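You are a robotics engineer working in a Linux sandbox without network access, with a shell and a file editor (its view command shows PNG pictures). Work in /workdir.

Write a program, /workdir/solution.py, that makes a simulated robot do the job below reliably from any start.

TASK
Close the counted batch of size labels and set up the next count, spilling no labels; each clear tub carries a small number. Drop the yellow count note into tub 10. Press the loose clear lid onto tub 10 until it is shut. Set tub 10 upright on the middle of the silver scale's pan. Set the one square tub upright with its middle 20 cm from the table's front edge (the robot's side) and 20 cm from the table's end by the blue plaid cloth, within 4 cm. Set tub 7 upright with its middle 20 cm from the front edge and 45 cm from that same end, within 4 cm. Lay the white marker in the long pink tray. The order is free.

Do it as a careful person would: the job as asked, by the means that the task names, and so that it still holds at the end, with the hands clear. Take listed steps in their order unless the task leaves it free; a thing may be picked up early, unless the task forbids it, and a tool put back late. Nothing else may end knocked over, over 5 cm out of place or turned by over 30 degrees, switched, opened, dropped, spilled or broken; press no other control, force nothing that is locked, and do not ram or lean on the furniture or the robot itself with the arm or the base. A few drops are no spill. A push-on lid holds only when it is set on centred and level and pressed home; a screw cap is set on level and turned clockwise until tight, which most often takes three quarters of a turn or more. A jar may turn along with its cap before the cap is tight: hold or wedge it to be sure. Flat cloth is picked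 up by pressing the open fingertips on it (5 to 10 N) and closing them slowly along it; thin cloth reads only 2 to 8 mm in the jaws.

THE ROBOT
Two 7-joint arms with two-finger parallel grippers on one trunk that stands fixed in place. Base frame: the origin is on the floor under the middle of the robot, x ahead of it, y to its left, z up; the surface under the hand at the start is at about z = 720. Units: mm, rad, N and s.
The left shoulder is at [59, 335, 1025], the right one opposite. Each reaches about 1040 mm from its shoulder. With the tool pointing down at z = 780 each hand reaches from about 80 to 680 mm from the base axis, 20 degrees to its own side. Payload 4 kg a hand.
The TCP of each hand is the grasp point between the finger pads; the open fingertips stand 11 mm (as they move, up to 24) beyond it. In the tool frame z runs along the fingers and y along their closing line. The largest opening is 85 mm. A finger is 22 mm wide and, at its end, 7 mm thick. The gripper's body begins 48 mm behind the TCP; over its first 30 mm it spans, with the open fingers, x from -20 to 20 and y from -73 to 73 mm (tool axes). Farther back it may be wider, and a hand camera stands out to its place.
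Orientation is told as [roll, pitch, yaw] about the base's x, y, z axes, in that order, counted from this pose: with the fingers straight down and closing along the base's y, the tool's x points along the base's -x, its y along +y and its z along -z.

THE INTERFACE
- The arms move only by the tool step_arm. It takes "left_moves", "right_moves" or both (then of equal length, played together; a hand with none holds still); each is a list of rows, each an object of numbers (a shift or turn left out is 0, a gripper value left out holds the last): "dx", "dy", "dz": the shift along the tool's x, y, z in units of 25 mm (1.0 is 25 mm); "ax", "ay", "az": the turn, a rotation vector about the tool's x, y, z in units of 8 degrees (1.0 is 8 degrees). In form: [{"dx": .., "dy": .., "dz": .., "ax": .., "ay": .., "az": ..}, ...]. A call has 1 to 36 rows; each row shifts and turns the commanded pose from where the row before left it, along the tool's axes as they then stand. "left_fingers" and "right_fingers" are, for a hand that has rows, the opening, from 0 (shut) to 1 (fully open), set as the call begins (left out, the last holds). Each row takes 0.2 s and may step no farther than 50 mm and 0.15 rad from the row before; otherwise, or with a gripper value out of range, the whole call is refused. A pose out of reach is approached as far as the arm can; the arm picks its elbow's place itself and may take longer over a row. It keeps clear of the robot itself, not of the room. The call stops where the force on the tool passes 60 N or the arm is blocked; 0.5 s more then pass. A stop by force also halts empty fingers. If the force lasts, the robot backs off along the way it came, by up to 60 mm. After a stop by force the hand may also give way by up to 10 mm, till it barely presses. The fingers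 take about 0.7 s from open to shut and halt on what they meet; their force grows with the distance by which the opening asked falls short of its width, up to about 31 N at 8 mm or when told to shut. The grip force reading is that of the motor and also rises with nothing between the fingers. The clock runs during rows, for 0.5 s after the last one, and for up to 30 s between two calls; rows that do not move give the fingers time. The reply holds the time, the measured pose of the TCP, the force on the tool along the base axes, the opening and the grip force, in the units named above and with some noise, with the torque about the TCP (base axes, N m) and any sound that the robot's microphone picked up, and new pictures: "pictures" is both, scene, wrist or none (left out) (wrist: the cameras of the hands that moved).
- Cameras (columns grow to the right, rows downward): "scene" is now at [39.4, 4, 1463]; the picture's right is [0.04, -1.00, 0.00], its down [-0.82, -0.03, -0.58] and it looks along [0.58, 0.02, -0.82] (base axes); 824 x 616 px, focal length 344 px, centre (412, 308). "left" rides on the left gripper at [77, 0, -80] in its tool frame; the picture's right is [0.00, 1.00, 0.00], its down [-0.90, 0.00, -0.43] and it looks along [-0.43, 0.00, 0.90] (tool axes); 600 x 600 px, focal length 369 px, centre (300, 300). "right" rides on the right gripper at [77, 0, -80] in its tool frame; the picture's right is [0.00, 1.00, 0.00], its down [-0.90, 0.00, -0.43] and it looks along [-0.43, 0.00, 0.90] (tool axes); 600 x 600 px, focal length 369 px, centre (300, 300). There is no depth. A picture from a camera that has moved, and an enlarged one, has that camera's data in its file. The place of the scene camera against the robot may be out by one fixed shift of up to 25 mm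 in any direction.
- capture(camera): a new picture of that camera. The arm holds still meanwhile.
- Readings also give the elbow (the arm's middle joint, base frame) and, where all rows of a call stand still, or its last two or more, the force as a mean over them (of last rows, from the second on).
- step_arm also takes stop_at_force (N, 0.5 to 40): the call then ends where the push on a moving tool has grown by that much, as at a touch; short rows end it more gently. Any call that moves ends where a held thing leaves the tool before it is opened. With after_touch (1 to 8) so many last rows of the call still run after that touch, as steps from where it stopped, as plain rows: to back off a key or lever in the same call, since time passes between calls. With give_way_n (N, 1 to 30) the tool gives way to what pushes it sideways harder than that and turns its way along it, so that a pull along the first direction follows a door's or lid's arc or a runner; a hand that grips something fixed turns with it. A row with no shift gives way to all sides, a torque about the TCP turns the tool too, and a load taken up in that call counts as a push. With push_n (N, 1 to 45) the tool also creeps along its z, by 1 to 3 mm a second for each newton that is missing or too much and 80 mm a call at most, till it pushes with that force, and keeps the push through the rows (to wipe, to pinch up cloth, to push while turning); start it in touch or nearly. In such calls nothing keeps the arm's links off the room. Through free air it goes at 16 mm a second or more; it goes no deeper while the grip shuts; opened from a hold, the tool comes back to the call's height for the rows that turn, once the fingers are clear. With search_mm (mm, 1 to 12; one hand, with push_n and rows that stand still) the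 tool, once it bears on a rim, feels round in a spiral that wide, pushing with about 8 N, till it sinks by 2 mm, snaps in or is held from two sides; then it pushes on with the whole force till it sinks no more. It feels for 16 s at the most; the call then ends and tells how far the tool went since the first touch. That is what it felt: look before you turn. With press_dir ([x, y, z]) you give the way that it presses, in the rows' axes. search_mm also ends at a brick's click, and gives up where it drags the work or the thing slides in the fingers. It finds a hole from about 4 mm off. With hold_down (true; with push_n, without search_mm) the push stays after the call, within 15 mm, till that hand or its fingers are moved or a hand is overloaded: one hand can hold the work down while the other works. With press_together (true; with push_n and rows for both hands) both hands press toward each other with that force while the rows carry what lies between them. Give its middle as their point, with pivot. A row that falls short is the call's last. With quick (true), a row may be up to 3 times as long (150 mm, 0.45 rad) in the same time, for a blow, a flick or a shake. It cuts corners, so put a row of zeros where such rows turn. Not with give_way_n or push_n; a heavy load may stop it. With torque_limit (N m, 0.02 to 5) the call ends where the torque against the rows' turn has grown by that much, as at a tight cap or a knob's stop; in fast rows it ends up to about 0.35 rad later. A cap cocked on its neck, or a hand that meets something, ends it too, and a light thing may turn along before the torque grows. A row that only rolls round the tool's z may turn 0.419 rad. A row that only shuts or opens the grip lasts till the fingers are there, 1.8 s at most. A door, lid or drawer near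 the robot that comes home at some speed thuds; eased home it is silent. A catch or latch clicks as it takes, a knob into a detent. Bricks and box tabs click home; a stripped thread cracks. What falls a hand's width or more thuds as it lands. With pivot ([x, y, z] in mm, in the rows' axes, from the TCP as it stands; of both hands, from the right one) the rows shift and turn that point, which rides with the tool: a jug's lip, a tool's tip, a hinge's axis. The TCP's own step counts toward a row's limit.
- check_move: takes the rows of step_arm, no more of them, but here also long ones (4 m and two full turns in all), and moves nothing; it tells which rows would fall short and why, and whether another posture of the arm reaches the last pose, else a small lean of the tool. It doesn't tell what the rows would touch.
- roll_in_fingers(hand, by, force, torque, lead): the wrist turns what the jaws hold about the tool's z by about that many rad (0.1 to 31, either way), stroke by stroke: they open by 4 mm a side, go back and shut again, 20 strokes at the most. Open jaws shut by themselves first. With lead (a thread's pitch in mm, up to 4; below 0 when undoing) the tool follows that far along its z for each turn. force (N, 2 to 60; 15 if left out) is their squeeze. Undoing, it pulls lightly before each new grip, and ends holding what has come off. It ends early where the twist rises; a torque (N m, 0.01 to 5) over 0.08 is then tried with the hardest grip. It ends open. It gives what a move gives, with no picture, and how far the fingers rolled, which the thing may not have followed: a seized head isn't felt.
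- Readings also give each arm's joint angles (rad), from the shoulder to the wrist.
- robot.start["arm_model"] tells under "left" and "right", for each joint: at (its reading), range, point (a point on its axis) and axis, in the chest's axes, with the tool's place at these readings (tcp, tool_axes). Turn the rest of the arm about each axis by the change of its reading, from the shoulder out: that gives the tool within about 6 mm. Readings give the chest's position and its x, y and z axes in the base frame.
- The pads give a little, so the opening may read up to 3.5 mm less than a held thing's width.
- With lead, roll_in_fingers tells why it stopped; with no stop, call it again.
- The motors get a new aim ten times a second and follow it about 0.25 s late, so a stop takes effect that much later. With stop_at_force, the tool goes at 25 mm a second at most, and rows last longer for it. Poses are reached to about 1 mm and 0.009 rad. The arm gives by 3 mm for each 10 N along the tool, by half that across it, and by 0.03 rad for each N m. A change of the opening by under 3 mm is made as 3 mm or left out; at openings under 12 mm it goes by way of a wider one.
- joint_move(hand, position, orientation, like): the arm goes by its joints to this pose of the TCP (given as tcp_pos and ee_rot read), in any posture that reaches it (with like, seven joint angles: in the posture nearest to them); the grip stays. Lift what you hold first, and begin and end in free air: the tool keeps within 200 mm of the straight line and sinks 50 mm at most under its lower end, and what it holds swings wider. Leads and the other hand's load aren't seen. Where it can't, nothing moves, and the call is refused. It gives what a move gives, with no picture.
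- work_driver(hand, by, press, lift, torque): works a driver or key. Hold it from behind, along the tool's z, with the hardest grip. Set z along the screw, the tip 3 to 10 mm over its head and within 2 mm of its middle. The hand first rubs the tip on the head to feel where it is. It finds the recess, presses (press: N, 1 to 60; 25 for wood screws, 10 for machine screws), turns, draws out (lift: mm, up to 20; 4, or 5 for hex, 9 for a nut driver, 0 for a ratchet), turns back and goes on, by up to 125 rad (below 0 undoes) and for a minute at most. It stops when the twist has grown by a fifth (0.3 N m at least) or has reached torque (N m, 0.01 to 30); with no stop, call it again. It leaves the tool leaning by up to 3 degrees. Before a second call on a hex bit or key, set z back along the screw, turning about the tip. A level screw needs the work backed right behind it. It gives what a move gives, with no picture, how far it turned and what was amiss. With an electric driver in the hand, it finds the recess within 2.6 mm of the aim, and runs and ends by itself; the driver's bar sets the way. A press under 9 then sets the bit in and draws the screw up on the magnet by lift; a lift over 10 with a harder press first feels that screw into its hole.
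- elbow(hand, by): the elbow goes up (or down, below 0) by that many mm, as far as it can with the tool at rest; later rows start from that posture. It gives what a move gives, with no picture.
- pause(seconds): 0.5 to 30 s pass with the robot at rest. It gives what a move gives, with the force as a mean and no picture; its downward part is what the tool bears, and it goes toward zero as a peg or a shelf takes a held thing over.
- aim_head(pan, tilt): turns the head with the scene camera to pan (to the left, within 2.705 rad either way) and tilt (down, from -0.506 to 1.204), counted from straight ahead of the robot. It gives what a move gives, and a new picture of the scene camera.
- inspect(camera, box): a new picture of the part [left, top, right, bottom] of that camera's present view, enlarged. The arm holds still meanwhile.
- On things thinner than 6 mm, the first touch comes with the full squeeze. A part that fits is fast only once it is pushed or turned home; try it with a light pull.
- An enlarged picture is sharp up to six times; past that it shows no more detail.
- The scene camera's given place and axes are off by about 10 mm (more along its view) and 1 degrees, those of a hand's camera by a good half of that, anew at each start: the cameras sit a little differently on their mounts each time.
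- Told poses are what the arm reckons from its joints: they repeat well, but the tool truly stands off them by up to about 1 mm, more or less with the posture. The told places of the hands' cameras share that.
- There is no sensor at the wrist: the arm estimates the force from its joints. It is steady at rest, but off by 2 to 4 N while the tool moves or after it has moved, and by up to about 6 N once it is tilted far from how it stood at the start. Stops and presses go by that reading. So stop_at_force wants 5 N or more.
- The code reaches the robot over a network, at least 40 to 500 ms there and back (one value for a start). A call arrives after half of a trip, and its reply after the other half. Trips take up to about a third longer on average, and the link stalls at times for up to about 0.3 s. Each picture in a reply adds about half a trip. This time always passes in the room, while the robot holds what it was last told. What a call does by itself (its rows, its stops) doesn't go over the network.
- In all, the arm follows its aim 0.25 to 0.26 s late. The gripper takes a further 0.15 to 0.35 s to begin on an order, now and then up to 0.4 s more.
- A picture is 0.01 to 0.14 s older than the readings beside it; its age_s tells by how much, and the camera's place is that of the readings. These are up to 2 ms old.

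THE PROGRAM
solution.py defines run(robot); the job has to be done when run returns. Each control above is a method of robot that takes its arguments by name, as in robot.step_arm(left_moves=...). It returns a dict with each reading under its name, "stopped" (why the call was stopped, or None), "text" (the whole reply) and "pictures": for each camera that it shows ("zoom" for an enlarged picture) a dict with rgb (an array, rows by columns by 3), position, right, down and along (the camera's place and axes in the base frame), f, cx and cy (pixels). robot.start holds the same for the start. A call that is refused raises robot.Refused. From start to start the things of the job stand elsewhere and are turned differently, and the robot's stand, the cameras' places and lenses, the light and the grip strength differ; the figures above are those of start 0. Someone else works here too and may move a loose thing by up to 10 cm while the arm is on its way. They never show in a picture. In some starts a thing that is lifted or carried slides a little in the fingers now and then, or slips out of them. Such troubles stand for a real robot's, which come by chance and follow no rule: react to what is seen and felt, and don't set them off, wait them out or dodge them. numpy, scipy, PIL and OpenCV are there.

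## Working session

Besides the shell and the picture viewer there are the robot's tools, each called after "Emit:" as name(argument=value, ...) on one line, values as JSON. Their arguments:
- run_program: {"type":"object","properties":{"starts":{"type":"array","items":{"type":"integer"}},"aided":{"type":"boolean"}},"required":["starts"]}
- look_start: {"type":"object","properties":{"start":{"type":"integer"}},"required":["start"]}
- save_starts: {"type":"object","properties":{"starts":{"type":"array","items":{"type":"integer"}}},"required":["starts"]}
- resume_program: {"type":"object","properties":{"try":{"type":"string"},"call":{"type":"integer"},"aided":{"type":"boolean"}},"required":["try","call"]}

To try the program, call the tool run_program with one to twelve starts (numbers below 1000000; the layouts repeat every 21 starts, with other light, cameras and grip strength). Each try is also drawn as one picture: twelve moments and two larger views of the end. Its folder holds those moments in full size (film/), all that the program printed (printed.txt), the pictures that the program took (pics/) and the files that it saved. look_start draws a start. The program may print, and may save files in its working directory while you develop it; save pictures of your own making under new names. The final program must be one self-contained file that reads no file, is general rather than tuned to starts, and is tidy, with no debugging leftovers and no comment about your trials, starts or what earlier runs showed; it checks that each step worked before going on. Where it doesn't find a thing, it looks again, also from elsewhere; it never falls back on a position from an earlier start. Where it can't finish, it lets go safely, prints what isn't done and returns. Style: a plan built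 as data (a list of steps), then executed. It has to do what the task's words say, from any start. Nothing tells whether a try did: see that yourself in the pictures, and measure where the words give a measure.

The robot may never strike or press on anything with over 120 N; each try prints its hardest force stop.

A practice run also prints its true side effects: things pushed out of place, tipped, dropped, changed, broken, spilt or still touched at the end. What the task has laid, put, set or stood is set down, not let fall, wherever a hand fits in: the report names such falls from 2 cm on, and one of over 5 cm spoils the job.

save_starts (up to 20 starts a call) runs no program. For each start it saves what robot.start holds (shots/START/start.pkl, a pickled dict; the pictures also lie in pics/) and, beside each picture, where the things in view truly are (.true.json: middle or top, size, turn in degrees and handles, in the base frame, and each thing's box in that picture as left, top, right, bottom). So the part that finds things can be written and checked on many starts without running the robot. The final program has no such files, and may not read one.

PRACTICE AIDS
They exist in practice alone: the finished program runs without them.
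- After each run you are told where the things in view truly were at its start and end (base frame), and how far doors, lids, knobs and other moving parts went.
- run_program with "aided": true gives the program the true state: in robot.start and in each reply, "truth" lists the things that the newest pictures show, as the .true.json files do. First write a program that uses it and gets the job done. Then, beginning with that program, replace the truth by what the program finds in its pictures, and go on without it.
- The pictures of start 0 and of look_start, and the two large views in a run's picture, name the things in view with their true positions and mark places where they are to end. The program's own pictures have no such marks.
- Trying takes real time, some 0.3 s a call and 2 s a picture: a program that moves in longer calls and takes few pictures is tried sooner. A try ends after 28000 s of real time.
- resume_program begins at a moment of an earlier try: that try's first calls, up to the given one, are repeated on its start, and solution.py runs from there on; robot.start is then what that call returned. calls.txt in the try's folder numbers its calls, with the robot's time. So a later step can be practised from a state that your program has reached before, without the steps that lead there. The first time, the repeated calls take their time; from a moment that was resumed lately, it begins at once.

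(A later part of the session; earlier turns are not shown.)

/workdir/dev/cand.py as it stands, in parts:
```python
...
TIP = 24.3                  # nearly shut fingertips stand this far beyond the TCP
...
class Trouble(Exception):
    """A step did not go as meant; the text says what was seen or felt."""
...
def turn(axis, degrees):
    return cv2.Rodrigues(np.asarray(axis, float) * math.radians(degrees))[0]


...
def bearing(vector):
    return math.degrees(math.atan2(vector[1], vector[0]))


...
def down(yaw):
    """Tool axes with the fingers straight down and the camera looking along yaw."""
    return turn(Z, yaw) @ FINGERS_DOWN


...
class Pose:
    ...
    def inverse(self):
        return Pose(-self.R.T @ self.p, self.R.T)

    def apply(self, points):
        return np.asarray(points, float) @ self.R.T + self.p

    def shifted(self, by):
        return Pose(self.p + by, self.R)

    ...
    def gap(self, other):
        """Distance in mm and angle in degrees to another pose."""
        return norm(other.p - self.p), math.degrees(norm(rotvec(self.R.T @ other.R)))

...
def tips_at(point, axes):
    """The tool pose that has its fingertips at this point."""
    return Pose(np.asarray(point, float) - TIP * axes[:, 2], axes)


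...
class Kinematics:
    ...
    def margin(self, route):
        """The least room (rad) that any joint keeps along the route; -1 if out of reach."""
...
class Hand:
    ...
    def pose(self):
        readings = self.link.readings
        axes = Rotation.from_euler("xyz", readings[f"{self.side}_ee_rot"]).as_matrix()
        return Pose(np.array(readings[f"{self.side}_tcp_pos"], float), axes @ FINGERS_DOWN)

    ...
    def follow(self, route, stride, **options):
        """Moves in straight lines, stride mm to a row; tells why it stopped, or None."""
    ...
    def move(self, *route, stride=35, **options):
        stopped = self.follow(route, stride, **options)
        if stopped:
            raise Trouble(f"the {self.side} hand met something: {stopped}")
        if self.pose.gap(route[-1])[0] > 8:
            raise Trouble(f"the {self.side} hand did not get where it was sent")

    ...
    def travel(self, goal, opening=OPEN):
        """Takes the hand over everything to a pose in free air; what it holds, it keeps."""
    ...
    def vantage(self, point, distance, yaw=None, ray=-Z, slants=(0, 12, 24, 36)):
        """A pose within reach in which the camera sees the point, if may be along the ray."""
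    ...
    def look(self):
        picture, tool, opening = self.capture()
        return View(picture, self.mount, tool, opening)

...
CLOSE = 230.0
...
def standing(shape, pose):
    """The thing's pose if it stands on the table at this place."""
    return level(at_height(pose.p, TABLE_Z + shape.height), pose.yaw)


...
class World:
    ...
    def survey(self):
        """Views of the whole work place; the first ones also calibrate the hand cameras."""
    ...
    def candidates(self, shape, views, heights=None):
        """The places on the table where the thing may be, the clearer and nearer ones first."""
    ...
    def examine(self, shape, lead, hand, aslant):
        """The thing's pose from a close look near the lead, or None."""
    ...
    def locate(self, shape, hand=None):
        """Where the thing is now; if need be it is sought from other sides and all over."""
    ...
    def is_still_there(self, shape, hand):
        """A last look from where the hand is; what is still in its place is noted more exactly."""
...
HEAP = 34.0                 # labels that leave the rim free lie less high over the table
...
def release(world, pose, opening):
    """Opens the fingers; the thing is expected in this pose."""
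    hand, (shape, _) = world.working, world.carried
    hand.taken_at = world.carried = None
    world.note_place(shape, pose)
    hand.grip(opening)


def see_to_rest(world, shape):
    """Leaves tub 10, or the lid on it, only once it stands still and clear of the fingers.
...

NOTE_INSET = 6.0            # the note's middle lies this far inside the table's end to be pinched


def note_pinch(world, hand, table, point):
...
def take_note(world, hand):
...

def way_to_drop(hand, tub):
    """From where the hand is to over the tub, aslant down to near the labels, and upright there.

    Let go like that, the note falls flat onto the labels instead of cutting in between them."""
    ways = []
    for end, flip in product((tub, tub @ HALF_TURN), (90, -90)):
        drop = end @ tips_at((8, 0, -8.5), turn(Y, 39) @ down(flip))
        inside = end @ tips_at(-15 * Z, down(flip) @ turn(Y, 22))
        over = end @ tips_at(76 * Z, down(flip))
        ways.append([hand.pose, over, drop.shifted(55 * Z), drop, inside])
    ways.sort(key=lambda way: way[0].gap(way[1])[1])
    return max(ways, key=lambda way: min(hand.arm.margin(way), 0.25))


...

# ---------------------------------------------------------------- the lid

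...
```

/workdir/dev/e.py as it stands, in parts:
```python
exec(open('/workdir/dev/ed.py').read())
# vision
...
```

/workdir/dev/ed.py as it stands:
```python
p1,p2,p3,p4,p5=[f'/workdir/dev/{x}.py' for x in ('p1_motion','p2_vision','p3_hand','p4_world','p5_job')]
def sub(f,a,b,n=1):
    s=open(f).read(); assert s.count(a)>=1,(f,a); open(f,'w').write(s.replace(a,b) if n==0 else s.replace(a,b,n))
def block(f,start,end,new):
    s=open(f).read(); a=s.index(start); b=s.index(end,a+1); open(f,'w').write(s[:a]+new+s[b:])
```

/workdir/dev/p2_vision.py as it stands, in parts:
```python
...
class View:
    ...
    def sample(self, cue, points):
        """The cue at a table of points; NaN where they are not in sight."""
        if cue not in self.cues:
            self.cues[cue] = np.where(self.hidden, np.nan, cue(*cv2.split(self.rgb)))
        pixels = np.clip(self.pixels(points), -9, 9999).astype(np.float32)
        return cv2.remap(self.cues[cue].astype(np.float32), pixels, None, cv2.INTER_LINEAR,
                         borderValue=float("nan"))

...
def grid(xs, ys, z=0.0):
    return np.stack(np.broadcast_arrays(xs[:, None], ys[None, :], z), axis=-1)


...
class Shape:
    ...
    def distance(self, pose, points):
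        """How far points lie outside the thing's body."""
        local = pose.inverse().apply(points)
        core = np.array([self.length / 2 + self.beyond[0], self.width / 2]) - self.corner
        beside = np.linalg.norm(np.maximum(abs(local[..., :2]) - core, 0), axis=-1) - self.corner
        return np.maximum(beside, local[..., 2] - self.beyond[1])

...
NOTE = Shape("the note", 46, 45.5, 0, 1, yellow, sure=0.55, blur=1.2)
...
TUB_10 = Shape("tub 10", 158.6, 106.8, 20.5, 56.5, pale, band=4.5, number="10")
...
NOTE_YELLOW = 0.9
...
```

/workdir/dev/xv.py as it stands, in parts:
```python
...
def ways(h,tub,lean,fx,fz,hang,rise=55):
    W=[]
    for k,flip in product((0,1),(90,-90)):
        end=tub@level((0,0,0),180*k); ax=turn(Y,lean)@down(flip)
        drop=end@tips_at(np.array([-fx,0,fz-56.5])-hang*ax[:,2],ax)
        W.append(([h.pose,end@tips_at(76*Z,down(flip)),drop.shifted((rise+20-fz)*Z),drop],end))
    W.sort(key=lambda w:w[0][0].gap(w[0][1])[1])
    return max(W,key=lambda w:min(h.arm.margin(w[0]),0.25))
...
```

```bash
cd /workdir && cat dev/p1_motion.py dev/p3_hand.py
```

```text
"""Closes the counted batch of size labels in tub 10 and sets up the next count.

The hand cameras survey the table, which also calibrates them, and things are found by their
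outlines. The job is the list PLAN at the end of this file: each of its steps has a check that
looks whether its aim holds, and an act that is repeated until it does. Units: mm, degrees, N.
"""
import math
from dataclasses import dataclass, replace
from functools import cache
from itertools import combinations, product

import cv2
import numpy as np
from scipy.optimize import least_squares
from scipy.spatial.distance import cdist
from scipy.spatial.transform import Rotation

X, Y, Z = np.eye(3)
TABLE_Z = 720.0
WORK_MIDDLE, WORK_REACH = np.array([620.0, 0.0, TABLE_Z]), (360, 600)
TRAVEL_Z = 900.0            # the TCP crosses the table at this height or above
TIP = 24.3                  # nearly shut fingertips stand this far beyond the TCP
OPEN = 85.0
FINGERS_DOWN = np.diag([-1.0, 1.0, -1.0])


class Trouble(Exception):
    """A step did not go as meant; the text says what was seen or felt."""


class Blocked(Trouble):
    """A trouble that trying again at once would not mend."""


# ---------------------------------------------------------------- geometry

def turn(axis, degrees):
    return cv2.Rodrigues(np.asarray(axis, float) * math.radians(degrees))[0]


def rotvec(matrix):
    return Rotation.from_matrix(matrix).as_rotvec()


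def heading(degrees):
    return turn(Z, degrees) @ X


def bearing(vector):
    return math.degrees(math.atan2(vector[1], vector[0]))


def wrap(degrees, period=360.0):
    return (degrees + period / 2) % period - period / 2


def norm(vector):
    return float(np.linalg.norm(vector))


def at_height(point, z):
    return np.array([point[0], point[1], z], float)


def down(yaw):
    """Tool axes with the fingers straight down and the camera looking along yaw."""
    return turn(Z, yaw) @ FINGERS_DOWN


@dataclass
class Pose:
    p: np.ndarray
    R: np.ndarray

    def __matmul__(self, other):
        return Pose(self.p + self.R @ other.p, self.R @ other.R)

    def inverse(self):
        return Pose(-self.R.T @ self.p, self.R.T)

    def apply(self, points):
        return np.asarray(points, float) @ self.R.T + self.p

    def shifted(self, by):
        return Pose(self.p + by, self.R)

    def backed(self, mm):
        return self.shifted(-mm * self.R[:, 2])

    def toward(self, other, part):
        swing = Rotation.from_rotvec(part * rotvec(self.R.T @ other.R)).as_matrix()
        return Pose(self.p + part * (other.p - self.p), self.R @ swing)

    def gap(self, other):
        """Distance in mm and angle in degrees to another pose."""
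        return norm(other.p - self.p), math.degrees(norm(rotvec(self.R.T @ other.R)))

    @property
    def yaw(self):
        return bearing(self.R[:, 0])

    @property
    def facing(self):
        """For a tool: the way that its camera looks."""
        return bearing(-self.R[:, 0])

    @property
    def tilt(self):
        return math.degrees(math.acos(min(1.0, abs(self.R[2, 2]))))


def level(point, yaw):
    return Pose(np.asarray(point, float), turn(Z, yaw))


def tips_at(point, axes):
    """The tool pose that has its fingertips at this point."""
    return Pose(np.asarray(point, float) - TIP * axes[:, 2], axes)


# ---------------------------------------------------------------- the arms

class Kinematics:
    """The arm as robot.start describes it, to choose postures and grips within reach."""

    EASY = np.array([0.0, 0.8, -0.7, 1.6, 0.6, 1.0, 0.0])

    def __init__(self, start, side):
        model = start["arm_model"][side]
        chest = Pose(np.array(start["chest position"]), np.array(start["chest axes"]).T)
        self.zero = np.array(model["at"])
        self.low, self.high = np.array(model["range"]).T
        self.points = chest.apply(model["point"])
        self.axes = np.array(model["axis"]) @ chest.R.T
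        self.axes /= np.linalg.norm(self.axes, axis=1, keepdims=True)
        self.tool = chest @ Pose(np.array(model["tcp"]), np.array(model["tool_axes"]).T)

    def forward(self, joints):
        frame, points, axes = Pose(np.zeros(3), np.eye(3)), [], []
        for point, axis, angle in zip(self.points, self.axes, joints - self.zero):
            points.append(frame.apply(point))
            axes.append(frame.R @ axis)
            spin = cv2.Rodrigues(axis * angle)[0]
            frame = frame @ Pose(point - spin @ point, spin)
        return frame @ self.tool, np.array(points), np.array(axes)

    def solve(self, goal, joints, rounds, ease=0.0):
        """Joint angles for the pose, or None; ease draws the elbow toward an easy posture."""
        joints = np.array(joints, float)
        for k in range(rounds):
            tool, points, axes = self.forward(joints)
            error = np.r_[(goal.p - tool.p) / 300, rotvec(goal.R @ tool.R.T)]
            easing = ease if k < rounds - 5 else 0.0
            if norm(error) < 3e-3 and not easing:
                return joints
            jacobian = np.vstack([np.cross(axes, tool.p - points).T / 300, axes.T])
            inverse = jacobian.T @ np.linalg.inv(jacobian @ jacobian.T + 3e-4 * np.eye(6))
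            pull = easing * (self.EASY - joints) * [0, 0.5, 1, 0, 0.2, 0, 0]
            step = inverse @ error + (np.eye(7) - inverse @ jacobian) @ pull
            joints += step * min(1.0, 0.4 / max(abs(step).max(), 1e-9))
        return None

    def posture(self, goal):
        """The elbow-up posture for a pose, or None."""
        seed = self.EASY.copy()
        tool, _, axes = self.forward(seed)
        seed[6] = math.radians(wrap(goal.yaw - tool.yaw)) * np.sign(axes[6, 2])
        joints = self.solve(goal, seed, 24, ease=0.7)
        if joints is not None:
            joints[6] = wrap(joints[6], 2 * math.pi)
        return joints

    def margin(self, route):
        """The least room (rad) that any joint keeps along the route; -1 if out of reach."""
        joints = self.posture(route[0])
        least = 1.0
        for a, b in zip(route, route[1:] or route):
            mm, degrees = a.gap(b)
            count = math.ceil(max(mm / 60, degrees / 20, 1))
            for k in range(count + 1):
                if joints is not None:
                    joints = self.solve(a.toward(b, k / count), joints, 10)
                if joints is None:
                    return -1.0
                room = np.minimum(joints - self.low, self.high - joints)
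                least = min(least, room.min(), joints[3] - 0.35)
        return least


class Link:
    """The robot's controls, with the newest readings and all sounds kept."""

    def __init__(self, robot):
        self.robot = robot
        self.readings = dict(robot.start)
        self.heard = ""

    def __call__(self, control, **arguments):
        reply = getattr(self.robot, control)(**arguments)
        self.readings.update(reply)
        self.heard += "".join(line for line in reply["text"].splitlines() if "heard" in line)
        return reply


# ---------------------------------------------------------------- a hand

CAMERA = np.array([77.0, 0.0, -80.0])
SIGHT = turn(Y, -15) @ Z    # a line of sight of the hand camera that passes clear of the fingers


@cache
def hand_points(opening):
    """Points that fill out the fingers, the gripper's body and the camera, in the tool frame."""
    body = np.array(list(product((-38, 38), (-55, 55), (-80, -150))))
    camera = CAMERA + np.array(list(product((-25, 25), (-48, 48), (-30, 16))))
    points = [a + part * (b - a) for corners in gripper_parts(opening) + [body, camera]
              for a, b in combinations(corners, 2) for part in (0, 0.5, 1)]
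    return np.unique(np.round(points), axis=0)


def spaced(route, mm, degrees):
    """The poses of a route, filled in to no more than this far apart."""
    poses = [route[0]]
    for a, b in zip(route, route[1:]):
        count = max(1, math.ceil(max(np.divide(a.gap(b), (mm, degrees)))))
        poses += [a.toward(b, (k + 1) / count) for k in range(count)]
    return poses


class Hand:
    def __init__(self, link, side):
        self.link, self.side = link, side
        self.sign = 1 if side == "left" else -1
        self.arm = Kinematics(link.robot.start, side)
        self.shoulder = np.array([59.0, 335.0 * self.sign, 1025.0])
        self.rest = Pose(np.array([400.0, 520.0 * self.sign, 1040.0]), down(90 * self.sign))
        self.mount = None
        self.taken_at = None        # where the hand closed on what it holds

    @property
    def pose(self):
        readings = self.link.readings
        axes = Rotation.from_euler("xyz", readings[f"{self.side}_ee_rot"]).as_matrix()
        return Pose(np.array(readings[f"{self.side}_tcp_pos"], float), axes @ FINGERS_DOWN)

    @property
    def opening(self):
        return min(max(self.link.readings[f"{self.side}_grip_width"], 0.0), OPEN)

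    def step(self, rows, opening=None, **options):
        options[f"{self.side}_moves"] = rows
        if opening is not None:
            options[f"{self.side}_fingers"] = opening / OPEN
        reply = self.link("step_arm", **options)
        if "left the tool" in (reply["stopped"] or ""):
            self.taken_at = None
            raise Trouble(f"what the {self.side} hand held has left its fingers")
        return reply

    def follow(self, route, stride, **options):
        """Moves in straight lines, stride mm to a row; tells why it stopped, or None."""
        poses = spaced([self.pose, *route], stride, min(7.0, max(2.0, stride / 4)))
        steps = [a.inverse() @ b for a, b in zip(poses, poses[1:])]
        rows = [dict(zip(("dx", "dy", "dz", "ax", "ay", "az"),
                         np.r_[step.p / 25, np.degrees(rotvec(step.R)) / 8].tolist()))
                for step in steps]
        for first in range(0, len(rows), 36):
            stopped = self.step(rows[first:first + 36], **options)["stopped"]
            if stopped:
                return stopped
        return None

    def move(self, *route, stride=35, **options):
        stopped = self.follow(route, stride, **options)
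        if stopped:
            raise Trouble(f"the {self.side} hand met something: {stopped}")
        if self.pose.gap(route[-1])[0] > 8:
            raise Trouble(f"the {self.side} hand did not get where it was sent")

    def settle(self, goal):
        for _ in range(3):
            if max(np.divide(self.pose.gap(goal), (0.6, 0.4))) > 1:
                self.move(goal, stride=10)

    def lower(self, goal, early):
        """Goes slowly down to the goal or to a touch, and gives how far above the goal it ended.

        A touch that comes more than early mm too soon is felt for once more."""
        for _ in range(2):
            self.follow([goal], 2.5, stop_at_force=5)
            short = self.pose.p[2] - goal.p[2]
            if short < early:
                break
        return short

    def feel(self, expected):
        """Brings the fingertips onto the surface that they should meet at about this pose."""
        self.move(expected.shifted(6 * Z), stride=10, stop_at_force=8)
        if not 1.5 < self.lower(expected.shifted(-6 * Z), early=10) < 10:
            raise Trouble(f"the {self.side} hand did not feel the surface where it should be")

    def ease_off(self):
        """Lifts the fingertips off what they press on, by about a millimetre at most."""
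        pressed = self.pose.p[2]
        for _ in range(12):
            if self.pose.p[2] < pressed + 0.6:
                self.move(self.pose.shifted(0.8 * Z))

    def grip(self, opening):
        self.step([{}], opening)
        self.step([{}])
        return self.opening

    def rise(self):
        """Draws the hand back along its fingers, and up to the height for travel."""
        here = self.pose
        if here.p[2] < TRAVEL_Z - 5:
            out = here.backed(min(60.0, TRAVEL_Z - here.p[2]))
            routes = [[out, Pose(at_height(out.p, TRAVEL_Z) - inward * heading(bearing(
                out.p - self.shoulder)), out.R)] for inward in (0, 40, 80)]
            self.follow(max(routes, key=lambda route: min(self.arm.margin(route), 0.1)), 35)

    def travel(self, goal, opening=OPEN):
        """Takes the hand over everything to a pose in free air; what it holds, it keeps."""
        mm, degrees = self.pose.gap(goal)
        low = min(self.pose.p[2], goal.p[2]) < TABLE_Z + 125
        if mm > (30 if low else 150) or degrees > 25 or self.arm.margin([self.pose, goal]) < 0.1:
            self.rise()
            self.swing(Pose(at_height(goal.p, max(goal.p[2], TRAVEL_Z)), goal.R))
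        if self.taken_at is None and abs(self.opening - opening) > 3:
            self.step([{}], opening)
        if max(np.divide(self.pose.gap(goal), (3, 2))) > 1:
            self.move(goal)

    def swing(self, goal):
        posture = self.arm.posture(goal)
        angles = Rotation.from_matrix(goal.R @ FINGERS_DOWN).as_euler("xyz")
        like = {} if posture is None else {"like": posture.tolist()}
        reply = self.link("joint_move", hand=self.side, position=goal.p.tolist(),
                          orientation=angles.tolist(), **like)
        if reply["stopped"]:
            raise Trouble(f"the {self.side} arm was stopped: {reply['stopped']}")

    def reaches(self, route, margin=0.15):
        """Whether the arm can come down to the route's first pose and follow it."""
        first = route[0]
        above = Pose(at_height(first.p, max(first.p[2], TRAVEL_Z)), first.R)
        return self.arm.margin([above, *route]) > margin

    def vantage(self, point, distance, yaw=None, ray=-Z, slants=(0, 12, 24, 36)):
        """A pose within reach in which the camera sees the point, if may be along the ray."""
        yaw = self.pose.facing if yaw is None else yaw
        outward = heading(bearing(point - self.shoulder))
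        options = []
        for slant, roll in product(slants, range(0, 360, 20)):
            sight = turn(np.cross(outward, Z), slant) @ ray
            upright = down(roll)
            axes = Rotation.align_vectors([sight], [upright @ SIGHT])[0].as_matrix() @ upright
            pose = Pose(point - distance * sight - axes @ CAMERA, axes)
            cost = slant / 8 + pose.tilt / 12 + abs(wrap(pose.facing - yaw)) / 80
            options.append((cost, pose))
        for _, pose in sorted(options, key=lambda option: option[0]):
            if pose.p[2] > TABLE_Z + 125 and self.reaches([pose], 0.25):
                return pose
        raise Trouble(f"the {self.side} hand cannot get a view of that place")

    def capture(self):
        picture = self.link("capture", camera=self.side)["pictures"][self.side]
        return picture, self.pose, self.opening

    def look(self):
        picture, tool, opening = self.capture()
        return View(picture, self.mount, tool, opening)

    def wait_for_rest(self):
        """Waits a minute at most for the picture to stay the same; gives it, and whether it did."""
        earlier, same = self.look(), 0
        for _ in range(15):
            self.link("pause", seconds=4)
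            view = self.look()
            earlier, same = (view, 0) if view.differs_from(earlier) else (earlier, same + 1)
            if same == 4:
                break
        return [view], same == 4

    def magnify(self, point, half=45):
        """An enlarged view of the place around a point."""
        readings = View(self.link.readings["pictures"][self.side], self.mount)
        column, row = np.clip(readings.pixels(point), half, 600 - half).astype(int).tolist()
        box = [column - half, row - half, column + half, row + half]
        return View(self.link("inspect", camera=self.side, box=box)["pictures"]["zoom"], self.mount)

    def put_back(self):
        """Brings what is held down again where it was taken."""
        if self.taken_at is not None:
            origin, self.taken_at = self.taken_at, None
            over = Pose(at_height(origin.p, max(self.pose.p[2], origin.p[2] + 15)), origin.R)
            self.follow([over], 15, stop_at_force=8)
            self.lower(Pose(at_height(self.pose.p, origin.p[2]), self.pose.R), early=4)
```

```bash
cd /workdir && cat dev/p4_world.py; cat dev/xv.py; cat dev/xf.sh
```

```text
# ---------------------------------------------------------------- keeping track of the things

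THINGS = (NOTE, LID, TUB_10, TUB_7, SQUARE_TUB, SCALE, TRAY, MARKER)
# Looks at the table for each hand: ahead, to its own side, the camera's distance, the hand's yaw.
SURVEY = ((430, 330, 400, 100), (520, 170, 270, 40), (480, 40, 380, 100),
          (620, -50, 270, 140), (740, 90, 360, 180), (720, 340, 380, 170))
CLOSE = 230.0
STRAYS = 320.0              # a tub once seen close is not sought farther than this from there


def standing(shape, pose):
    """The thing's pose if it stands on the table at this place."""
    return level(at_height(pose.p, TABLE_Z + shape.height), pose.yaw)


def match(shape, views, guess, in_sight, loose=False):
    """The outline fitted near the guess, and how well the pictures bear it out.

    in_sight is the part of it that ought to be seen; a loose one may also lean or lie higher."""
    pose = fit(shape, views, guess)
    share, seen = support(shape, views, pose)
    if loose and shape.band and share < 0.8:
        free = fit(shape, views, pose, LOOSE, (5.0, 4.0, 3.0, 2.0, 1.6, 1.6))
        free_share, free_seen = support(shape, views, free)
        rise = abs(free.p[2] - guess.p[2])
        if free_share > max(share + 0.15, 0.85) and rise < 25:
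            flat = level(at_height(free.p, guess.p[2]), free.yaw)
            pose, share, seen = flat if free.tilt < 5 and rise < 7 else free, free_share, free_seen
    pose = vetted(shape, views, pose)
    return pose, 0.0 if pose is None else share * min(1.0, seen / in_sight)


def match_around(shape, views, known, in_sight):
    """The best match for a level thing that may have slid or turned a little."""
    guesses = search(shape, views, known.p, 70, (known.yaw - 44, known.yaw + 44), count=2)
    return max((match(shape, views, guess, in_sight) for guess in (known, *guesses)),
               key=lambda found: found[1])


class World:
    """Both hands, and where the things were last seen."""

    def __init__(self, robot):
        self.link = Link(robot)
        self.hands = [Hand(self.link, "left"), Hand(self.link, "right")]
        self.where = {}
        self.known_at = {}          # where each thing was last seen close, or set down
        self.carried = None         # the thing in the working hand, and the tool in its frame
        self.grips_tried = []
        self.note_dropped = False
        self.lid_is_on = False      # set on tub 10, as far as has been seen and felt
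        self.corner = None          # the table's corner by the cloth, and its pose
        self.table = None
        self.side = 1
        self.working = None
        self.last_view = None
        self.acts = 0
        self.troubles = (Trouble, robot.Refused)

    def use(self, hand):
        """Makes room for this hand."""
        if self.working not in (None, hand):
            self.working.travel(self.working.rest)
        self.working = hand
        return hand

    def park(self):
        self.use(None)

    def is_parked(self):
        return self.working is None

    def hand_for(self, point):
        """The hand at work if the point is not far over on the other side, else the nearer one."""
        if self.working is not None and point[1] * self.working.sign > -80:
            return self.working
        return self.hands[int(point[1] < 0)]

    def survey(self):
        """Views of the whole work place; the first ones also calibrate the hand cameras."""
        shots = []
        for hand, (ahead, aside, distance, yaw) in product(self.hands, SURVEY):
            point = np.array([ahead, aside * hand.sign, TABLE_Z])
            self.use(hand).travel(hand.vantage(point, distance, yaw * hand.sign))
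            shots.append((hand, *hand.capture()))
        if self.hands[0].mount is None:
            self.hands[0].mount, self.hands[1].mount = find_mounts(
                [View(shot[1]) for shot in shots], [self.hands.index(shot[0]) for shot in shots])
        return [View(picture, hand.mount, tool, opening) for hand, picture, tool, opening in shots]

    def take_stock(self):
        for hand in self.hands:
            hand.rise()
            hand.swing(hand.rest)
        views = self.survey()
        self.side = cloth_side(views)
        self.corner = TableCorner("the table", 280, -450 * self.side, 0, 0, wooden)
        front_quarter = np.array([330, 480 * self.side, TABLE_Z])
        guesses = search(self.corner, views, front_quarter, 200, (-20, 20))
        self.table, share = match(self.corner, views, guesses[0], 0.6) if guesses else (None, 0.0)
        if share < 0.4:
            raise Trouble("the table's corner is not to be seen")
        for shape in THINGS:
            for lead in self.candidates(shape, views, [TABLE_Z + shape.height])[:1]:
                self.where[shape] = lead

    def has_stock(self):
        return bool(self.where)

    def candidates(self, shape, views, heights=None):
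        """The places on the table where the thing may be, the clearer and nearer ones first."""
        middles = [at_height(WORK_MIDDLE, z) for z in heights or self.heights(shape)]
        guesses = [guess for middle in middles
                   for guess in search(shape, views, middle, WORK_REACH, count=8)]
        matches = [match(shape, views, guess, in_sight=1.0) for guess in guesses
                   if min(self.from_edges(guess.p)) > -20 and self.is_borne(shape, guess)]
        matches = [(pose, share) for pose, share in matches if share > 0.35]
        matches.sort(key=lambda found: max(norm(found[0].p[:2]), 850) / 1500 - found[1])
        return [pose for pose, _ in matches[:5]]

    def leads(self, shape):
        if shape in self.where:
            yield self.where[shape]
        for lead in self.candidates(shape, self.survey()):
            known = shape.band and shape in self.known_at
            if not known or norm(lead.p - self.where[shape].p) < STRAYS:
                yield lead

    def look_at(self, shape, pose, hand=None, aslant=False):
        """A close view, from above or aslant; the tray is to lie across the picture."""
        hand = self.use(hand or self.hand_for(pose.p))
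        yaw = hand.pose.facing + 120 * aslant
        if shape is TRAY:
            yaw += wrap(pose.yaw + 90 - yaw, 180)
        distance = max(CLOSE, 0.8 * shape.length) + 40 * aslant
        hand.travel(hand.vantage(pose.p, distance, yaw, turn(X, -20 * aslant * hand.sign) @ -Z))
        self.last_view = hand.look()
        return self.last_view

    def heights(self, shape):
        """The heights at which the outline may be: on the table, or where the thing may stand."""
        others = {LID: [LID_ON_TUB], SHUT_TUB: [SCALE.height + SHUT_TUB.height],
                  MARKER: [MARKER_IN_TRAY]}
        return [TABLE_Z + height for height in [shape.height] + others.get(shape, [])]

    def is_borne(self, shape, pose):
        """Whether the height goes with the place: the shut tub stands high only on the scale."""
        if shape is not SHUT_TUB or SCALE not in self.where:
            return True
        over_scale = SCALE.distance(self.where[SCALE], at_height(pose.p, TABLE_Z)) < 0
        return over_scale == (pose.p[2] > TABLE_Z + shape.height + 8)

    def examine(self, shape, lead, hand, aslant):
        """The thing's pose from a close look near the lead, or None."""
        for _ in range(3):
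            views = [self.look_at(shape, lead, hand, aslant)]
            pose, share = match(shape, views, lead, shape.in_sight)
            if share < 0.88:
                guesses = [guess for z in self.heights(shape)
                           for guess in search(shape, views, at_height(lead.p, z), 125, count=2)]
                others = [match(shape, views, guess, shape.in_sight, loose=True)
                          for guess in guesses if self.is_borne(shape, guess)]
                pose, share = max([(pose, share), *others], key=lambda found: found[1])
            if share < 0.5 or norm(pose.p - lead.p) < 30:
                return pose if share > shape.sure else None
            lead = pose
        return None

    def locate(self, shape, hand=None):
        """Where the thing is now; if need be it is sought from other sides and all over."""
        unread = []
        for lead in self.leads(shape):
            pose = self.examine(shape, lead, hand, False) or self.examine(shape, lead, hand, True)
            number = pose and self.number_on(shape, pose)
            if number == shape.number:
                return self.note_place(shape, pose)
            if pose and not number:
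                unread.append(pose)
        if not unread:
            raise Blocked(f"{shape.name} is not to be seen")
        print(f"No number can be read on what looks like {shape.name}.")
        return self.note_place(shape, unread[0])

    def note_place(self, shape, pose):
        if shape is SCALE and shape in self.known_at and pose.gap(self.where[shape])[1] > 90:
            pose = pose @ HALF_TURN     # its display may be covered by now
        self.where[shape] = pose
        self.known_at[shape] = pose.p
        return pose

    def number_on(self, shape, pose):
        """The number on a tub's stickers, unless it was read in this place; None if illegible."""
        unmoved = shape in self.known_at and norm(self.known_at[shape] - pose.p) < 40
        if unmoved or not shape.number:
            return shape.number
        hand, numbers = self.working, []
        frames = [sticker(shape, end) for end in (pose, pose @ HALF_TURN)]
        frames.sort(key=lambda frame: norm(frame.p - hand.shoulder))
        for aside, frame in product((0, 35, -35), frames):
            ray = (heading(bearing(frame.R[:, 2]) + aside) - 1.1 * Z) / math.hypot(1, 1.1)
            try:
                vantage = hand.vantage(frame.p, 290, ray=ray, slants=(0, 12))
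            except Trouble:
                continue
            hand.travel(vantage)
            hand.look()
            numbers += filter(None, [read_number(hand.magnify(frame.p), frame)])
            if shape.number in numbers or len(numbers) > 1:
                break
        return numbers[-1] if numbers else None

    def is_still_there(self, shape, hand):
        """A last look from where the hand is; what is still in its place is noted more exactly."""
        known = self.where[shape]
        pose, share = match(shape, [hand.look()], known, in_sight=0.45, loose=True)
        if (share < shape.sure - 0.1 or norm((pose.p - known.p)[:2]) > 4
                or abs(wrap(pose.yaw - known.yaw)) > 4):
            return False
        self.where[shape] = pose
        return True

    def confirm(self, shape, hand):
        if not self.is_still_there(shape, hand):
            raise Trouble(f"{shape.name} is no longer where it was")
        return self.where[shape]

    def let_go(self):
        """After a trouble: puts back what is still held, notes where it was left, gets clear."""
        hand, carried, self.carried = self.working, self.carried, None
        if hand is None:
            return
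        hand.put_back()
        if carried is not None:
            shape, hold = carried
            self.where[shape] = standing(shape, hand.pose @ hold.inverse())
        if hand.opening < 20:
            hand.grip(hand.opening + 12)
        hand.rise()

    def room(self, points, apart_from=()):
        """How far these points stay from the known things."""
        return min((float(shape.distance(pose, points).min()) for shape, pose in self.where.items()
                    if shape not in (NOTE, *apart_from)), default=math.inf)

    def under(self, shape, pose):
        """The other things that this one touches in that pose."""
        underside = pose.apply(shape.underside())
        return [other for other, place in self.where.items()
                if other is not shape and other.distance(place, underside).min() < 2]

    def hand_room(self, route, opening, apart_from=()):
        swept = [pose.apply(hand_points(opening)) for pose in spaced(route, 25, 10)]
        return self.room(np.array(swept), apart_from)

    def on_table(self, from_front, from_end, height=0.0):
        return self.table.apply([from_front, -from_end * self.side, height])

    def from_edges(self, point):
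        """How far a point lies from the table's front edge, and from its end by the cloth."""
        return self.table.inverse().apply(point)[:2] * (1, -self.side)
import os,fcntl
def ticket():
    try:
        with open('/tmp/ticket','a+') as f:
            fcntl.flock(f,fcntl.LOCK_EX); f.seek(0); n=len(f.read()); f.write('x'); return n
    except Exception: return os.urandom(1)[0]
def ways(h,tub,lean,fx,fz,hang,rise=55):
    W=[]
    for k,flip in product((0,1),(90,-90)):
        end=tub@level((0,0,0),180*k); ax=turn(Y,lean)@down(flip)
        drop=end@tips_at(np.array([-fx,0,fz-56.5])-hang*ax[:,2],ax)
        W.append(([h.pose,end@tips_at(76*Z,down(flip)),drop.shifted((rise+20-fz)*Z),drop],end))
    W.sort(key=lambda w:w[0][0].gap(w[0][1])[1])
    return max(W,key=lambda w:min(h.arm.margin(w[0]),0.25))
def rel(w,end):
    t,c=see(w)
    if t is None: return 'GONE'
    if c is not None: c=c*([-1,-1,1] if abs(wrap(t.yaw-end.yaw))<90 else [1,1,1])
    d=-(end.inverse()@t).p[:2]
    return '(%d,%d,%d°) %s'%(*d.round(),round(wrap(t.yaw-end.yaw,180)),'-' if c is None else ' '.join('%d/%d'%(round(p[0]),round(p[2])) for p in c))
def after(w,h,end,over):
    h.move(h.pose.backed(25),stride=8); h.move(over,stride=25); w.link('pause',seconds=3); out('end',rel(w,end))
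    h.travel(h.vantage(end.p,430),OPEN); w.link('capture',camera='left')
def plain(w,h,tub,lean,fx,fz,opening=10):
    c=h.pose.inverse().apply(truth_of(w,'count note')['own_corners'])[:,2].max()-TIP if truth_of(w,'count note') else 35.5
    way,end=ways(h,tub,lean,fx,fz,c); out('hang %.0f'%c,'dir %d'%(round(wrap(end.yaw-tub.yaw)/180)%2))
    h.move(*way[1:3],stride=25)
    h.move(way[3].shifted(max(0,30-fz)*Z),stride=10,stop_at_force=8); h.move(way[3],stride=1.5)
    out('low',rel(w,end)); h.taken_at=None; h.step([{}],opening); h.step([{}]); out('open',rel(w,end))
    after(w,h,end,way[1])
def trial(w,h,tub):
    name,f,args=VARIANTS[ticket()%len(VARIANTS)]; out(name); f(w,h,tub,*args)
#!/bin/sh
cd /workdir; cat dev/p[0-9]_*.py dev/xfast.py "$@" > solution.py
```

```bash
cd /workdir && cat dev/vs.py; for d in runs/112_* runs/113_*; do echo "== $d"; grep -E "^(E[0-9]|true|low|open|touch)" $d/printed.txt | cut -c1-150; done | head -150; grep -n "LID_ON_TUB\|^NOTE\|^TUB_10\|^LID\|^SHUT\|def yellow" -A1 dev/p2_vision.py | head -40
```

```text
# vs.py run: summary lines and a montage (before, after, wide) of a drop experiment
import sys,glob,cv2,numpy as np
R=[]
for run in sorted(r for p in sys.argv[1:] for r in glob.glob(f'/workdir/runs/{p}_*')):
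    try: L=open(run+'/x.txt').read().strip().split('\n')
    except Exception: continue
    R.append((L[0],run,L))
R.sort(); out=[]
for name,run,L in R:
    print(run.split('start')[1],' | '.join(L)[:400])
    fs=sorted(glob.glob(run+'/pics/*_left.png'))
    if len(fs)<5: continue
    a=cv2.resize(cv2.imread(fs[-2])[130:400,120:480],(240,180),interpolation=cv2.INTER_AREA); b=cv2.resize(cv2.imread(fs[-1])[0:480],(420,336),interpolation=cv2.INTER_AREA)
    im=np.zeros((336,660,3),'u1'); im[:180,:240]=a; im[:,240:]=b; im=(255*(im/255.)**0.7).astype('u1')
    cv2.putText(im,name+' '+run.split('start')[1],(3,230),0,.8,(0,255,255),2); out.append(im)
while len(out)%3: out.append(out[0]*0)
cv2.imwrite('/workdir/my/a.png',np.vstack([np.hstack(out[i:i+3]) for i in range(0,len(out),3)]))
== runs/112_start0
== runs/112_start1
== runs/112_start10
== runs/112_start11
== runs/112_start14
== runs/112_start18
== runs/112_start19
== runs/112_start3
== runs/112_start4
== runs/112_start5
== runs/112_start7
== runs/112_start8
== runs/113_start1
== runs/113_start12
== runs/113_start13
== runs/113_start16
== runs/113_start18
== runs/113_start19
== runs/113_start2
== runs/113_start20
== runs/113_start3
== runs/113_start6
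== runs/113_start7
== runs/113_start9
17:def yellow(r, g, b):
18-    return 2.0 * (np.minimum(r, g) - b) / (np.maximum(r, g) + 15)
--
332:NOTE = Shape("the note", 46, 45.5, 0, 1, yellow, sure=0.55, blur=1.2)
333:LID = Shape("the lid", 161.5, 109.7, 22, 4, pale, band=10)
334:TUB_10 = Shape("tub 10", 158.6, 106.8, 20.5, 56.5, pale, band=4.5, number="10")
335-TUB_7 = Shape("tub 7", 158.4, 105.3, 20.5, 42.4, pale, band=4.5, number="7")
--
337:SHUT_TUB = replace(LID, name="tub 10 with its lid", height=58, sure=0.5, in_sight=0.5)
338-SCALE = Shape("the scale", 219.5, 169, 20, 17.5, grey, sure=0.6, blur=2.0)
--
341:LID_ON_TUB = 59.0           # the height of the loose lid's outline over the table
342-MARKER_IN_TRAY = 11.0
343:NOTE_YELLOW = 0.9
344-HALF_TURN = level((0, 0, 0), 180)
```

```bash
cd /workdir && for d in runs/112_* runs/113_*; do grep -q "^E" $d/x.txt && (echo -n "$d: "; grep -E "^(E[0-9]|low|open|touch)" $d/x.txt | tr '\n' '|' | cut -c1-260; echo); done; cat runs/113_start1/calls.txt | tail -32 | cut -c1-200
```

```text
runs/112_start0: low (0,0,0°) -1/52 -1/8 0/8 0/52|open (0,0,0°) -1/48 0/4 -2/4 -3/48|

runs/112_start1: low (0,0,0°) 0/59 1/15 0/8 -1/52|open (0,0,0°) -2/48 1/4 6/4 4/48|

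runs/112_start10: low (0,0,0°) 0/52 1/8 0/8 0/52|open (0,0,0°) -6/48 0/4 8/4 2/48|

runs/112_start19: low (0,0,0°) -1/57 -4/14 -4/7 -1/50|open (0,0,0°) 0/25 -36/4 -26/9 10/30|

runs/112_start4: low (0,0,0°) 2/52 2/8 1/7 0/51|open (0,0,0°) 3/48 1/4 4/4 6/48|

runs/112_start7: low (0,0,0°) 0/53 -1/9 0/9 1/53|open (0,0,0°) 1/48 -2/4 -8/4 -6/48|

runs/113_start1: E1|low (0,0,0°) -1/48 -3/4 -3/5 -1/49|open (0,0,0°) 4/47 -6/4 -6/4 2/47|touch (0,0,0°) 15/35 -19/8 -16/4 18/33|touch (0,0,0°) 12/33 -25/9 -21/4 15/29|

runs/113_start12: E2|low (0,0,0°) -1/51 -1/7 0/7 0/51|open (0,0,0°) 0/48 -1/4 -1/4 1/48|touch (0,0,0°) 1/48 -2/4 -1/4 1/48|touch (0,-1,0°) 2/48 -1/4 -1/4 3/48|

runs/113_start13: E1|low (0,0,0°) 1/48 2/4 1/4 1/47|open (0,0,0°) 2/48 3/4 0/4 -1/48|touch (0,0,0°) 2/48 3/4 0/4 0/48|touch (0,-1,0°) 2/48 3/4 0/4 0/48|

runs/113_start16: E1|low (0,0,0°) 0/49 0/5 1/6 1/50|open (0,0,0°) -4/48 -4/4 0/4 0/48|touch (-1,1,0°) -5/48 -3/4 2/4 0/48|touch (-1,1,0°) -5/48 -3/4 2/4 0/48|

runs/113_start18: E1|low (0,0,0°) 0/51 -2/7 0/6 1/50|open (0,0,0°) -5/48 -5/4 1/4 0/48|touch (0,0,0°) -5/48 -5/4 1/4 0/48|touch (0,-2,0°) -5/48 -5/4 1/4 1/48|

runs/113_start19: E2|low (0,0,0°) 3/51 8/8 6/7 1/51|open (0,0,0°) 2/48 8/4 3/4 -4/48|touch (0,0,0°) -10/31 26/7 15/4 -22/28|touch (-1,0,0°) -5/26 31/5 18/7 -19/28|

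runs/113_start2: E2|low (0,0,0°) 0/53 -1/9 -1/8 0/52|open (0,0,0°) -2/48 -2/4 0/4 -1/48|touch (0,1,0°) -2/48 -2/4 0/4 -1/48|touch (0,1,0°) -2/48 -1/4 0/4 -1/48|

runs/113_start20: E1|low (0,0,0°) -2/48 -2/4 -1/5 -1/49|open (0,0,0°) -2/48 -1/4 -3/4 -3/48|touch (0,0,0°) -2/48 -1/4 -3/4 -4/48|touch (0,0,0°) -2/48 -1/4 -3/4 -4/48|

runs/113_start3: E2|low (0,0,0°) 0/52 1/8 1/8 -1/52|open (0,0,0°) -5/48 -1/4 3/4 0/48|touch (0,1,0°) -4/48 -2/4 3/4 1/48|touch (0,1,0°) -5/48 -2/4 3/4 0/48|

runs/113_start6: E2|low (0,0,0°) -1/52 -5/8 -3/8 0/52|open (0,0,0°) -4/48 -5/4 -9/4 -8/48|touch (1,6,0°) 26/34 -9/14 -26/5 10/24|touch (-1,6,0°) 24/25 -9/16 -35/5 -1/13|

runs/113_start7: E1|low (0,0,0°) 1/49 2/5 1/5 0/49|open (0,0,0°) -3/48 3/4 3/4 0/48|touch (0,0,0°) -4/48 2/4 4/4 2/48|touch (1,-1,0°) -4/48 1/4 4/4 2/48|

runs/113_start9: E2|low (0,0,0°) 0/52 -4/8 -2/10 0/54|open (0,0,0°) -4/48 -3/4 -3/4 -5/48|touch (0,1,0°) -4/48 -3/4 -3/4 -4/48|touch (0,1,0°) -4/48 -3/4 -3/4 -4/48|

27 55.6 s step_arm
28 55.7 s capture
29 57.2 s step_arm
30 58.0 s step_arm
31 58.0 s capture
32 59.5 s step_arm
33 59.5 s capture
34 61.1 s step_arm
35 62.3 s step_arm
36 63.1 s step_arm
37 65.3 s step_arm
38 68.8 s pause
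39 70.0 s step_arm
40 72.6 s pause
41 72.7 s capture
42 72.8 s capture
43 74.8 s step_arm
44 75.6 s step_arm
45 76.4 s step_arm
46 78.4 s step_arm
47 82.0 s pause
48 83.2 s step_arm
49 85.7 s pause
50 85.8 s capture
51 87.2 s step_arm
52 87.3 s capture
53 88.4 s step_arm
54 90.4 s joint_move
55 92.2 s step_arm
56 92.3 s capture
57 104.3 s joint_move
58 107.0 s aim_head
```

```bash
cd /workdir && cat > /tmp/e1.py <<'EOF'
exec(open('/workdir/dev/ed.py').read())
block(p5,'def way_to_drop(','# ---------------------------------------------------------------- the lid','''def far_edge(hold):
    """The ends of the pinched note's far edge, from the fingertips and in the tool's axes.

    The pinch has swung the note into the plane of the pads."""
    sides = np.array([-0.5, 0.5]) * NOTE.length
    x, y, z = (hold.inverse().apply(grid(sides, sides).reshape(-1, 3)) - TIP * Z).T
    corners = np.c_[x, 0 * y, np.sign(z) * np.hypot(y, z)]
    return sorted(corners[np.argsort(corners[:, 2])[2:]], key=lambda corner: corner[0])


def way_to_drop(world, tub):
    """From where the hand is to over the tub, and down till the note stands across its middle.

    Eased in between the labels and let go just over the floor, it stirs none of them up."""
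    hand, (first, second), ways = world.working, far_edge(world.carried[1]), []
    skew = bearing((second - first)[::2])
    for flip in (90, -90):
        axes = down(flip) @ turn(Y, skew)
        drop = tub @ tips_at((NOTE_FOOT - TUB_10.height) * Z - axes @ (first + second) / 2, axes)
        ways.append([hand.pose, tub @ tips_at(76 * Z, down(flip)), drop.shifted(65 * Z), drop])
    ways.sort(key=lambda way: way[0].gap(way[1])[1])
    return max(ways, key=lambda way: min(hand.arm.margin(way), 0.25))


def drop_note(world):
    hand = world.hands[int(world.side < 0)]
    tub = world.locate(TUB_10, hand)
    take_note(world, hand)
    hand.move(way_to_drop(world, tub)[1], stride=25)
    if not world.is_still_there(TUB_10, hand):
        world.locate(TUB_10, hand)
    tub = world.where[TUB_10]
    _, *approach, drop = way_to_drop(world, tub)
    hand.move(*approach, stride=25)
    hand.move(drop.shifted((HEAP - NOTE_FOOT) * Z), stride=10, stop_at_force=8)
    if hand.opening < 0.5:
        hand.taken_at = None
        raise Trouble("the note is no longer in the jaws")
    hand.follow([drop], 1.5, stop_at_force=8)
    release(world, standing(NOTE, tub), 10)
    hand.move(hand.pose.shifted(10 * Z), stride=8)
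    see_to_rest(world, TUB_10)


def shows_yellow(hand, tub):
    """Looks aslant along the tub, since a note that stands on edge hardly shows from above."""
    along = tub.R[:, 0] * np.sign(tub.R[:, 0] @ (tub.p - hand.shoulder))
    hand.travel(hand.vantage(tub.p, CLOSE, ray=turn(np.cross(along, Z), 20) @ -Z, slants=(0, 8)))
    labels = tub.apply(grid(np.arange(-70, 70), np.arange(-45, 45), -35))
    return np.sum(hand.look().sample(yellow, labels) > NOTE_YELLOW) > 60


def note_is_in_tub(world):
    """The note left the fingers over tub 10, and shows in there or else nowhere beside it."""
    tub, note = world.where.get(TUB_10), world.where.get(NOTE)
    if not world.note_dropped and tub and note and TUB_10.distance(tub, note.p) < 0:
        tub = world.locate(TUB_10)
        if not shows_yellow(world.working, tub):
            for note in world.candidates(NOTE, world.survey()):
                if TUB_10.distance(tub, note.p) > 0 and world.examine(NOTE, note, None, False):
                    world.where[NOTE] = note
                    return False
        world.note_dropped = True
        del world.where[NOTE]
    return world.note_dropped


''')
sub(p5,'''to be pinched
''','''to be pinched
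NOTE_FOOT = 8.0             # its lower edge is let go this high over the table, inside tub 10
''')
EOF
python3 /tmp/e1.py; grep -n "def grid" -A6 dev/p2_vision.py; grep -n "def sample" -A14 dev/p2_vision.py; cat dev/debug.py | head -60
```

```text
92:def grid(xs, ys, z=0.0):
93-    return np.stack(np.broadcast_arrays(xs[:, None], ys[None, :], z), axis=-1)
94-
95-
96-def patch(views, cue, pose, xs, ys):
97-    """The median of a cue over a patch of a thing; NaN if it is not in sight."""
98-    points = pose.apply(grid(np.linspace(*xs, 9), np.linspace(*ys, 7)))
74:    def sample(self, cue, points):
75-        """The cue at a table of points; NaN where they are not in sight."""
76-        if cue not in self.cues:
77-            self.cues[cue] = np.where(self.hidden, np.nan, cue(*cv2.split(self.rgb)))
78-        pixels = np.clip(self.pixels(points), -9, 9999).astype(np.float32)
79-        return cv2.remap(self.cues[cue].astype(np.float32), pixels, None, cv2.INTER_LINEAR,
80-                         borderValue=float("nan"))
81-
82-    def differs_from(self, other):
83-        """Whether more than a speck has changed against another picture from the same place."""
84-        change = cv2.blur(bright(*cv2.split(self.rgb)) - bright(*cv2.split(other.rgb)), (3, 3))
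85-        return np.sum(abs(change - np.median(change)) > 0.45) > 450
86-
87-    def grain(self, points):
88-        """Millimetres to a pixel at these points."""


# ==== development only: log of calls and findings
import pickle, traceback, time as _time
np.set_printoptions(precision=1, suppress=True, linewidth=200)
_TN = {'the note':'count note','the lid':'tub lid','tub 10':'number 10 tub','tub 10 with its lid':'tub lid','tub 7':'number 7 tub','the square tub':'square number 8 tub','the scale':'kitchen scale','the tray':'long pink tray','the marker':'marker pen'}
_L = []; _V = []; _T = {}; _N = [0]; _W = []; _OUT = []
def _log(*a):
    _L.append(f"[{_N[0]}] " + " ".join(str(x) for x in a))
_print = print
def print(*a):
    _log("PRINT", *a); _print(f"[{_N[0]}]", *a)
_call = Link.__call__
def _logged(self, control, **k):
    o = _call(self, control, **k); _N[0] += 1
    if o.get('truth') is not None:
        _T.clear(); _T.update({t['name']: t for t in o['truth']})
    side = k.get('hand') or k.get('camera') or ('left' if 'left_moves' in k else 'right')
    if control in ('step_arm', 'joint_move'):
        extra = [l[:160] for l in o['text'].split('\n') if not l.startswith(('left_','right_','chest','head','time_s','pictures','left joints','right joints'))]
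        opt = {a: (round(b, 2) if isinstance(b, float) else b) for a, b in k.items() if a in ('stop_at_force','push_n', side+'_fingers')}
        _log(f"t{o['time_s']:.0f}", control[:5], side[0], len(k.get(side+'_moves', ())), opt or '', np.array(o[side+'_tcp_pos']), np.degrees(o[side+'_ee_rot']).round(), 'w', o[side+'_grip_width'], 'F', o[side+'_force'], extra or '')
    return o
Link.__call__ = _logged
_vinit = View.__init__
def _view(self, picture, mount=None, tool=None, opening=OPEN):
    _vinit(self, picture, mount, tool, opening); self.n = _N[0]
    if mount is not None and not any(v['picture'] is picture for v in _V):
        _V.append(dict(n=_N[0], picture=picture, mount=(mount.p, mount.R), tool=tool and (tool.p, tool.R), opening=opening, truth=dict(_T), fits=[]))
    self.rec = next((v for v in _V if v['picture'] is picture), None)
View.__init__ = _view
def _err(shape, pose):
    t = _T.get(_TN.get(shape.name))
    if not t: return ''
    return f"ERR {pose.p[:2] - t['centre'][:2]} {wrap(pose.yaw - 90 - (t.get('yaw') or 0), 90):.1f} truez {t['centre'][2]} tilt {t.get('tilt')}"
_support = support
def support(shape, views, pose):
    r = _support(shape, views, pose)
    if len(views) == 1 and views[0].rec:
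        _log('   fit', shape.name, pose.p, f"yaw {pose.yaw:.1f} tilt {pose.tilt:.1f} s {r[0]:.2f} v {r[1]:.2f}", _err(shape, pose) if r[0] > .5 else '')
        views[0].rec['fits'].append((shape.name, pose.p, pose.R, r))
    return r
_ls = least_squares
def least_squares(f, x, **k):
    r = _ls(f, x, **k)
    if k['f_scale'] < 1: _log('inliers', int(np.sum(np.all(abs(f(r.x).reshape(2, -1)) < 1.2, axis=0))), len(f(r.x)) // 2)
    return r
_read = read_number
def read_number(view, frame):
    r = _read(view, frame); _log('   number', r); view.rec['fits'].append(('sticker', frame.p, frame.R, r)); return r
_stock = World.take_stock
def _stocked(self):
    _W.append(self); r = _stock(self)
    for h in self.hands: _log('mount', h.side, h.mount.p, np.degrees(rotvec(h.mount.R)))
    _log('table', self.table.p, round(self.table.yaw, 2), self.side)
    for s, p in self.where.items(): _log('survey', s.name, p.p, round(p.yaw, 1))
    return r
World.take_stock = _stocked
_perform = perform
def perform(world, step):
```

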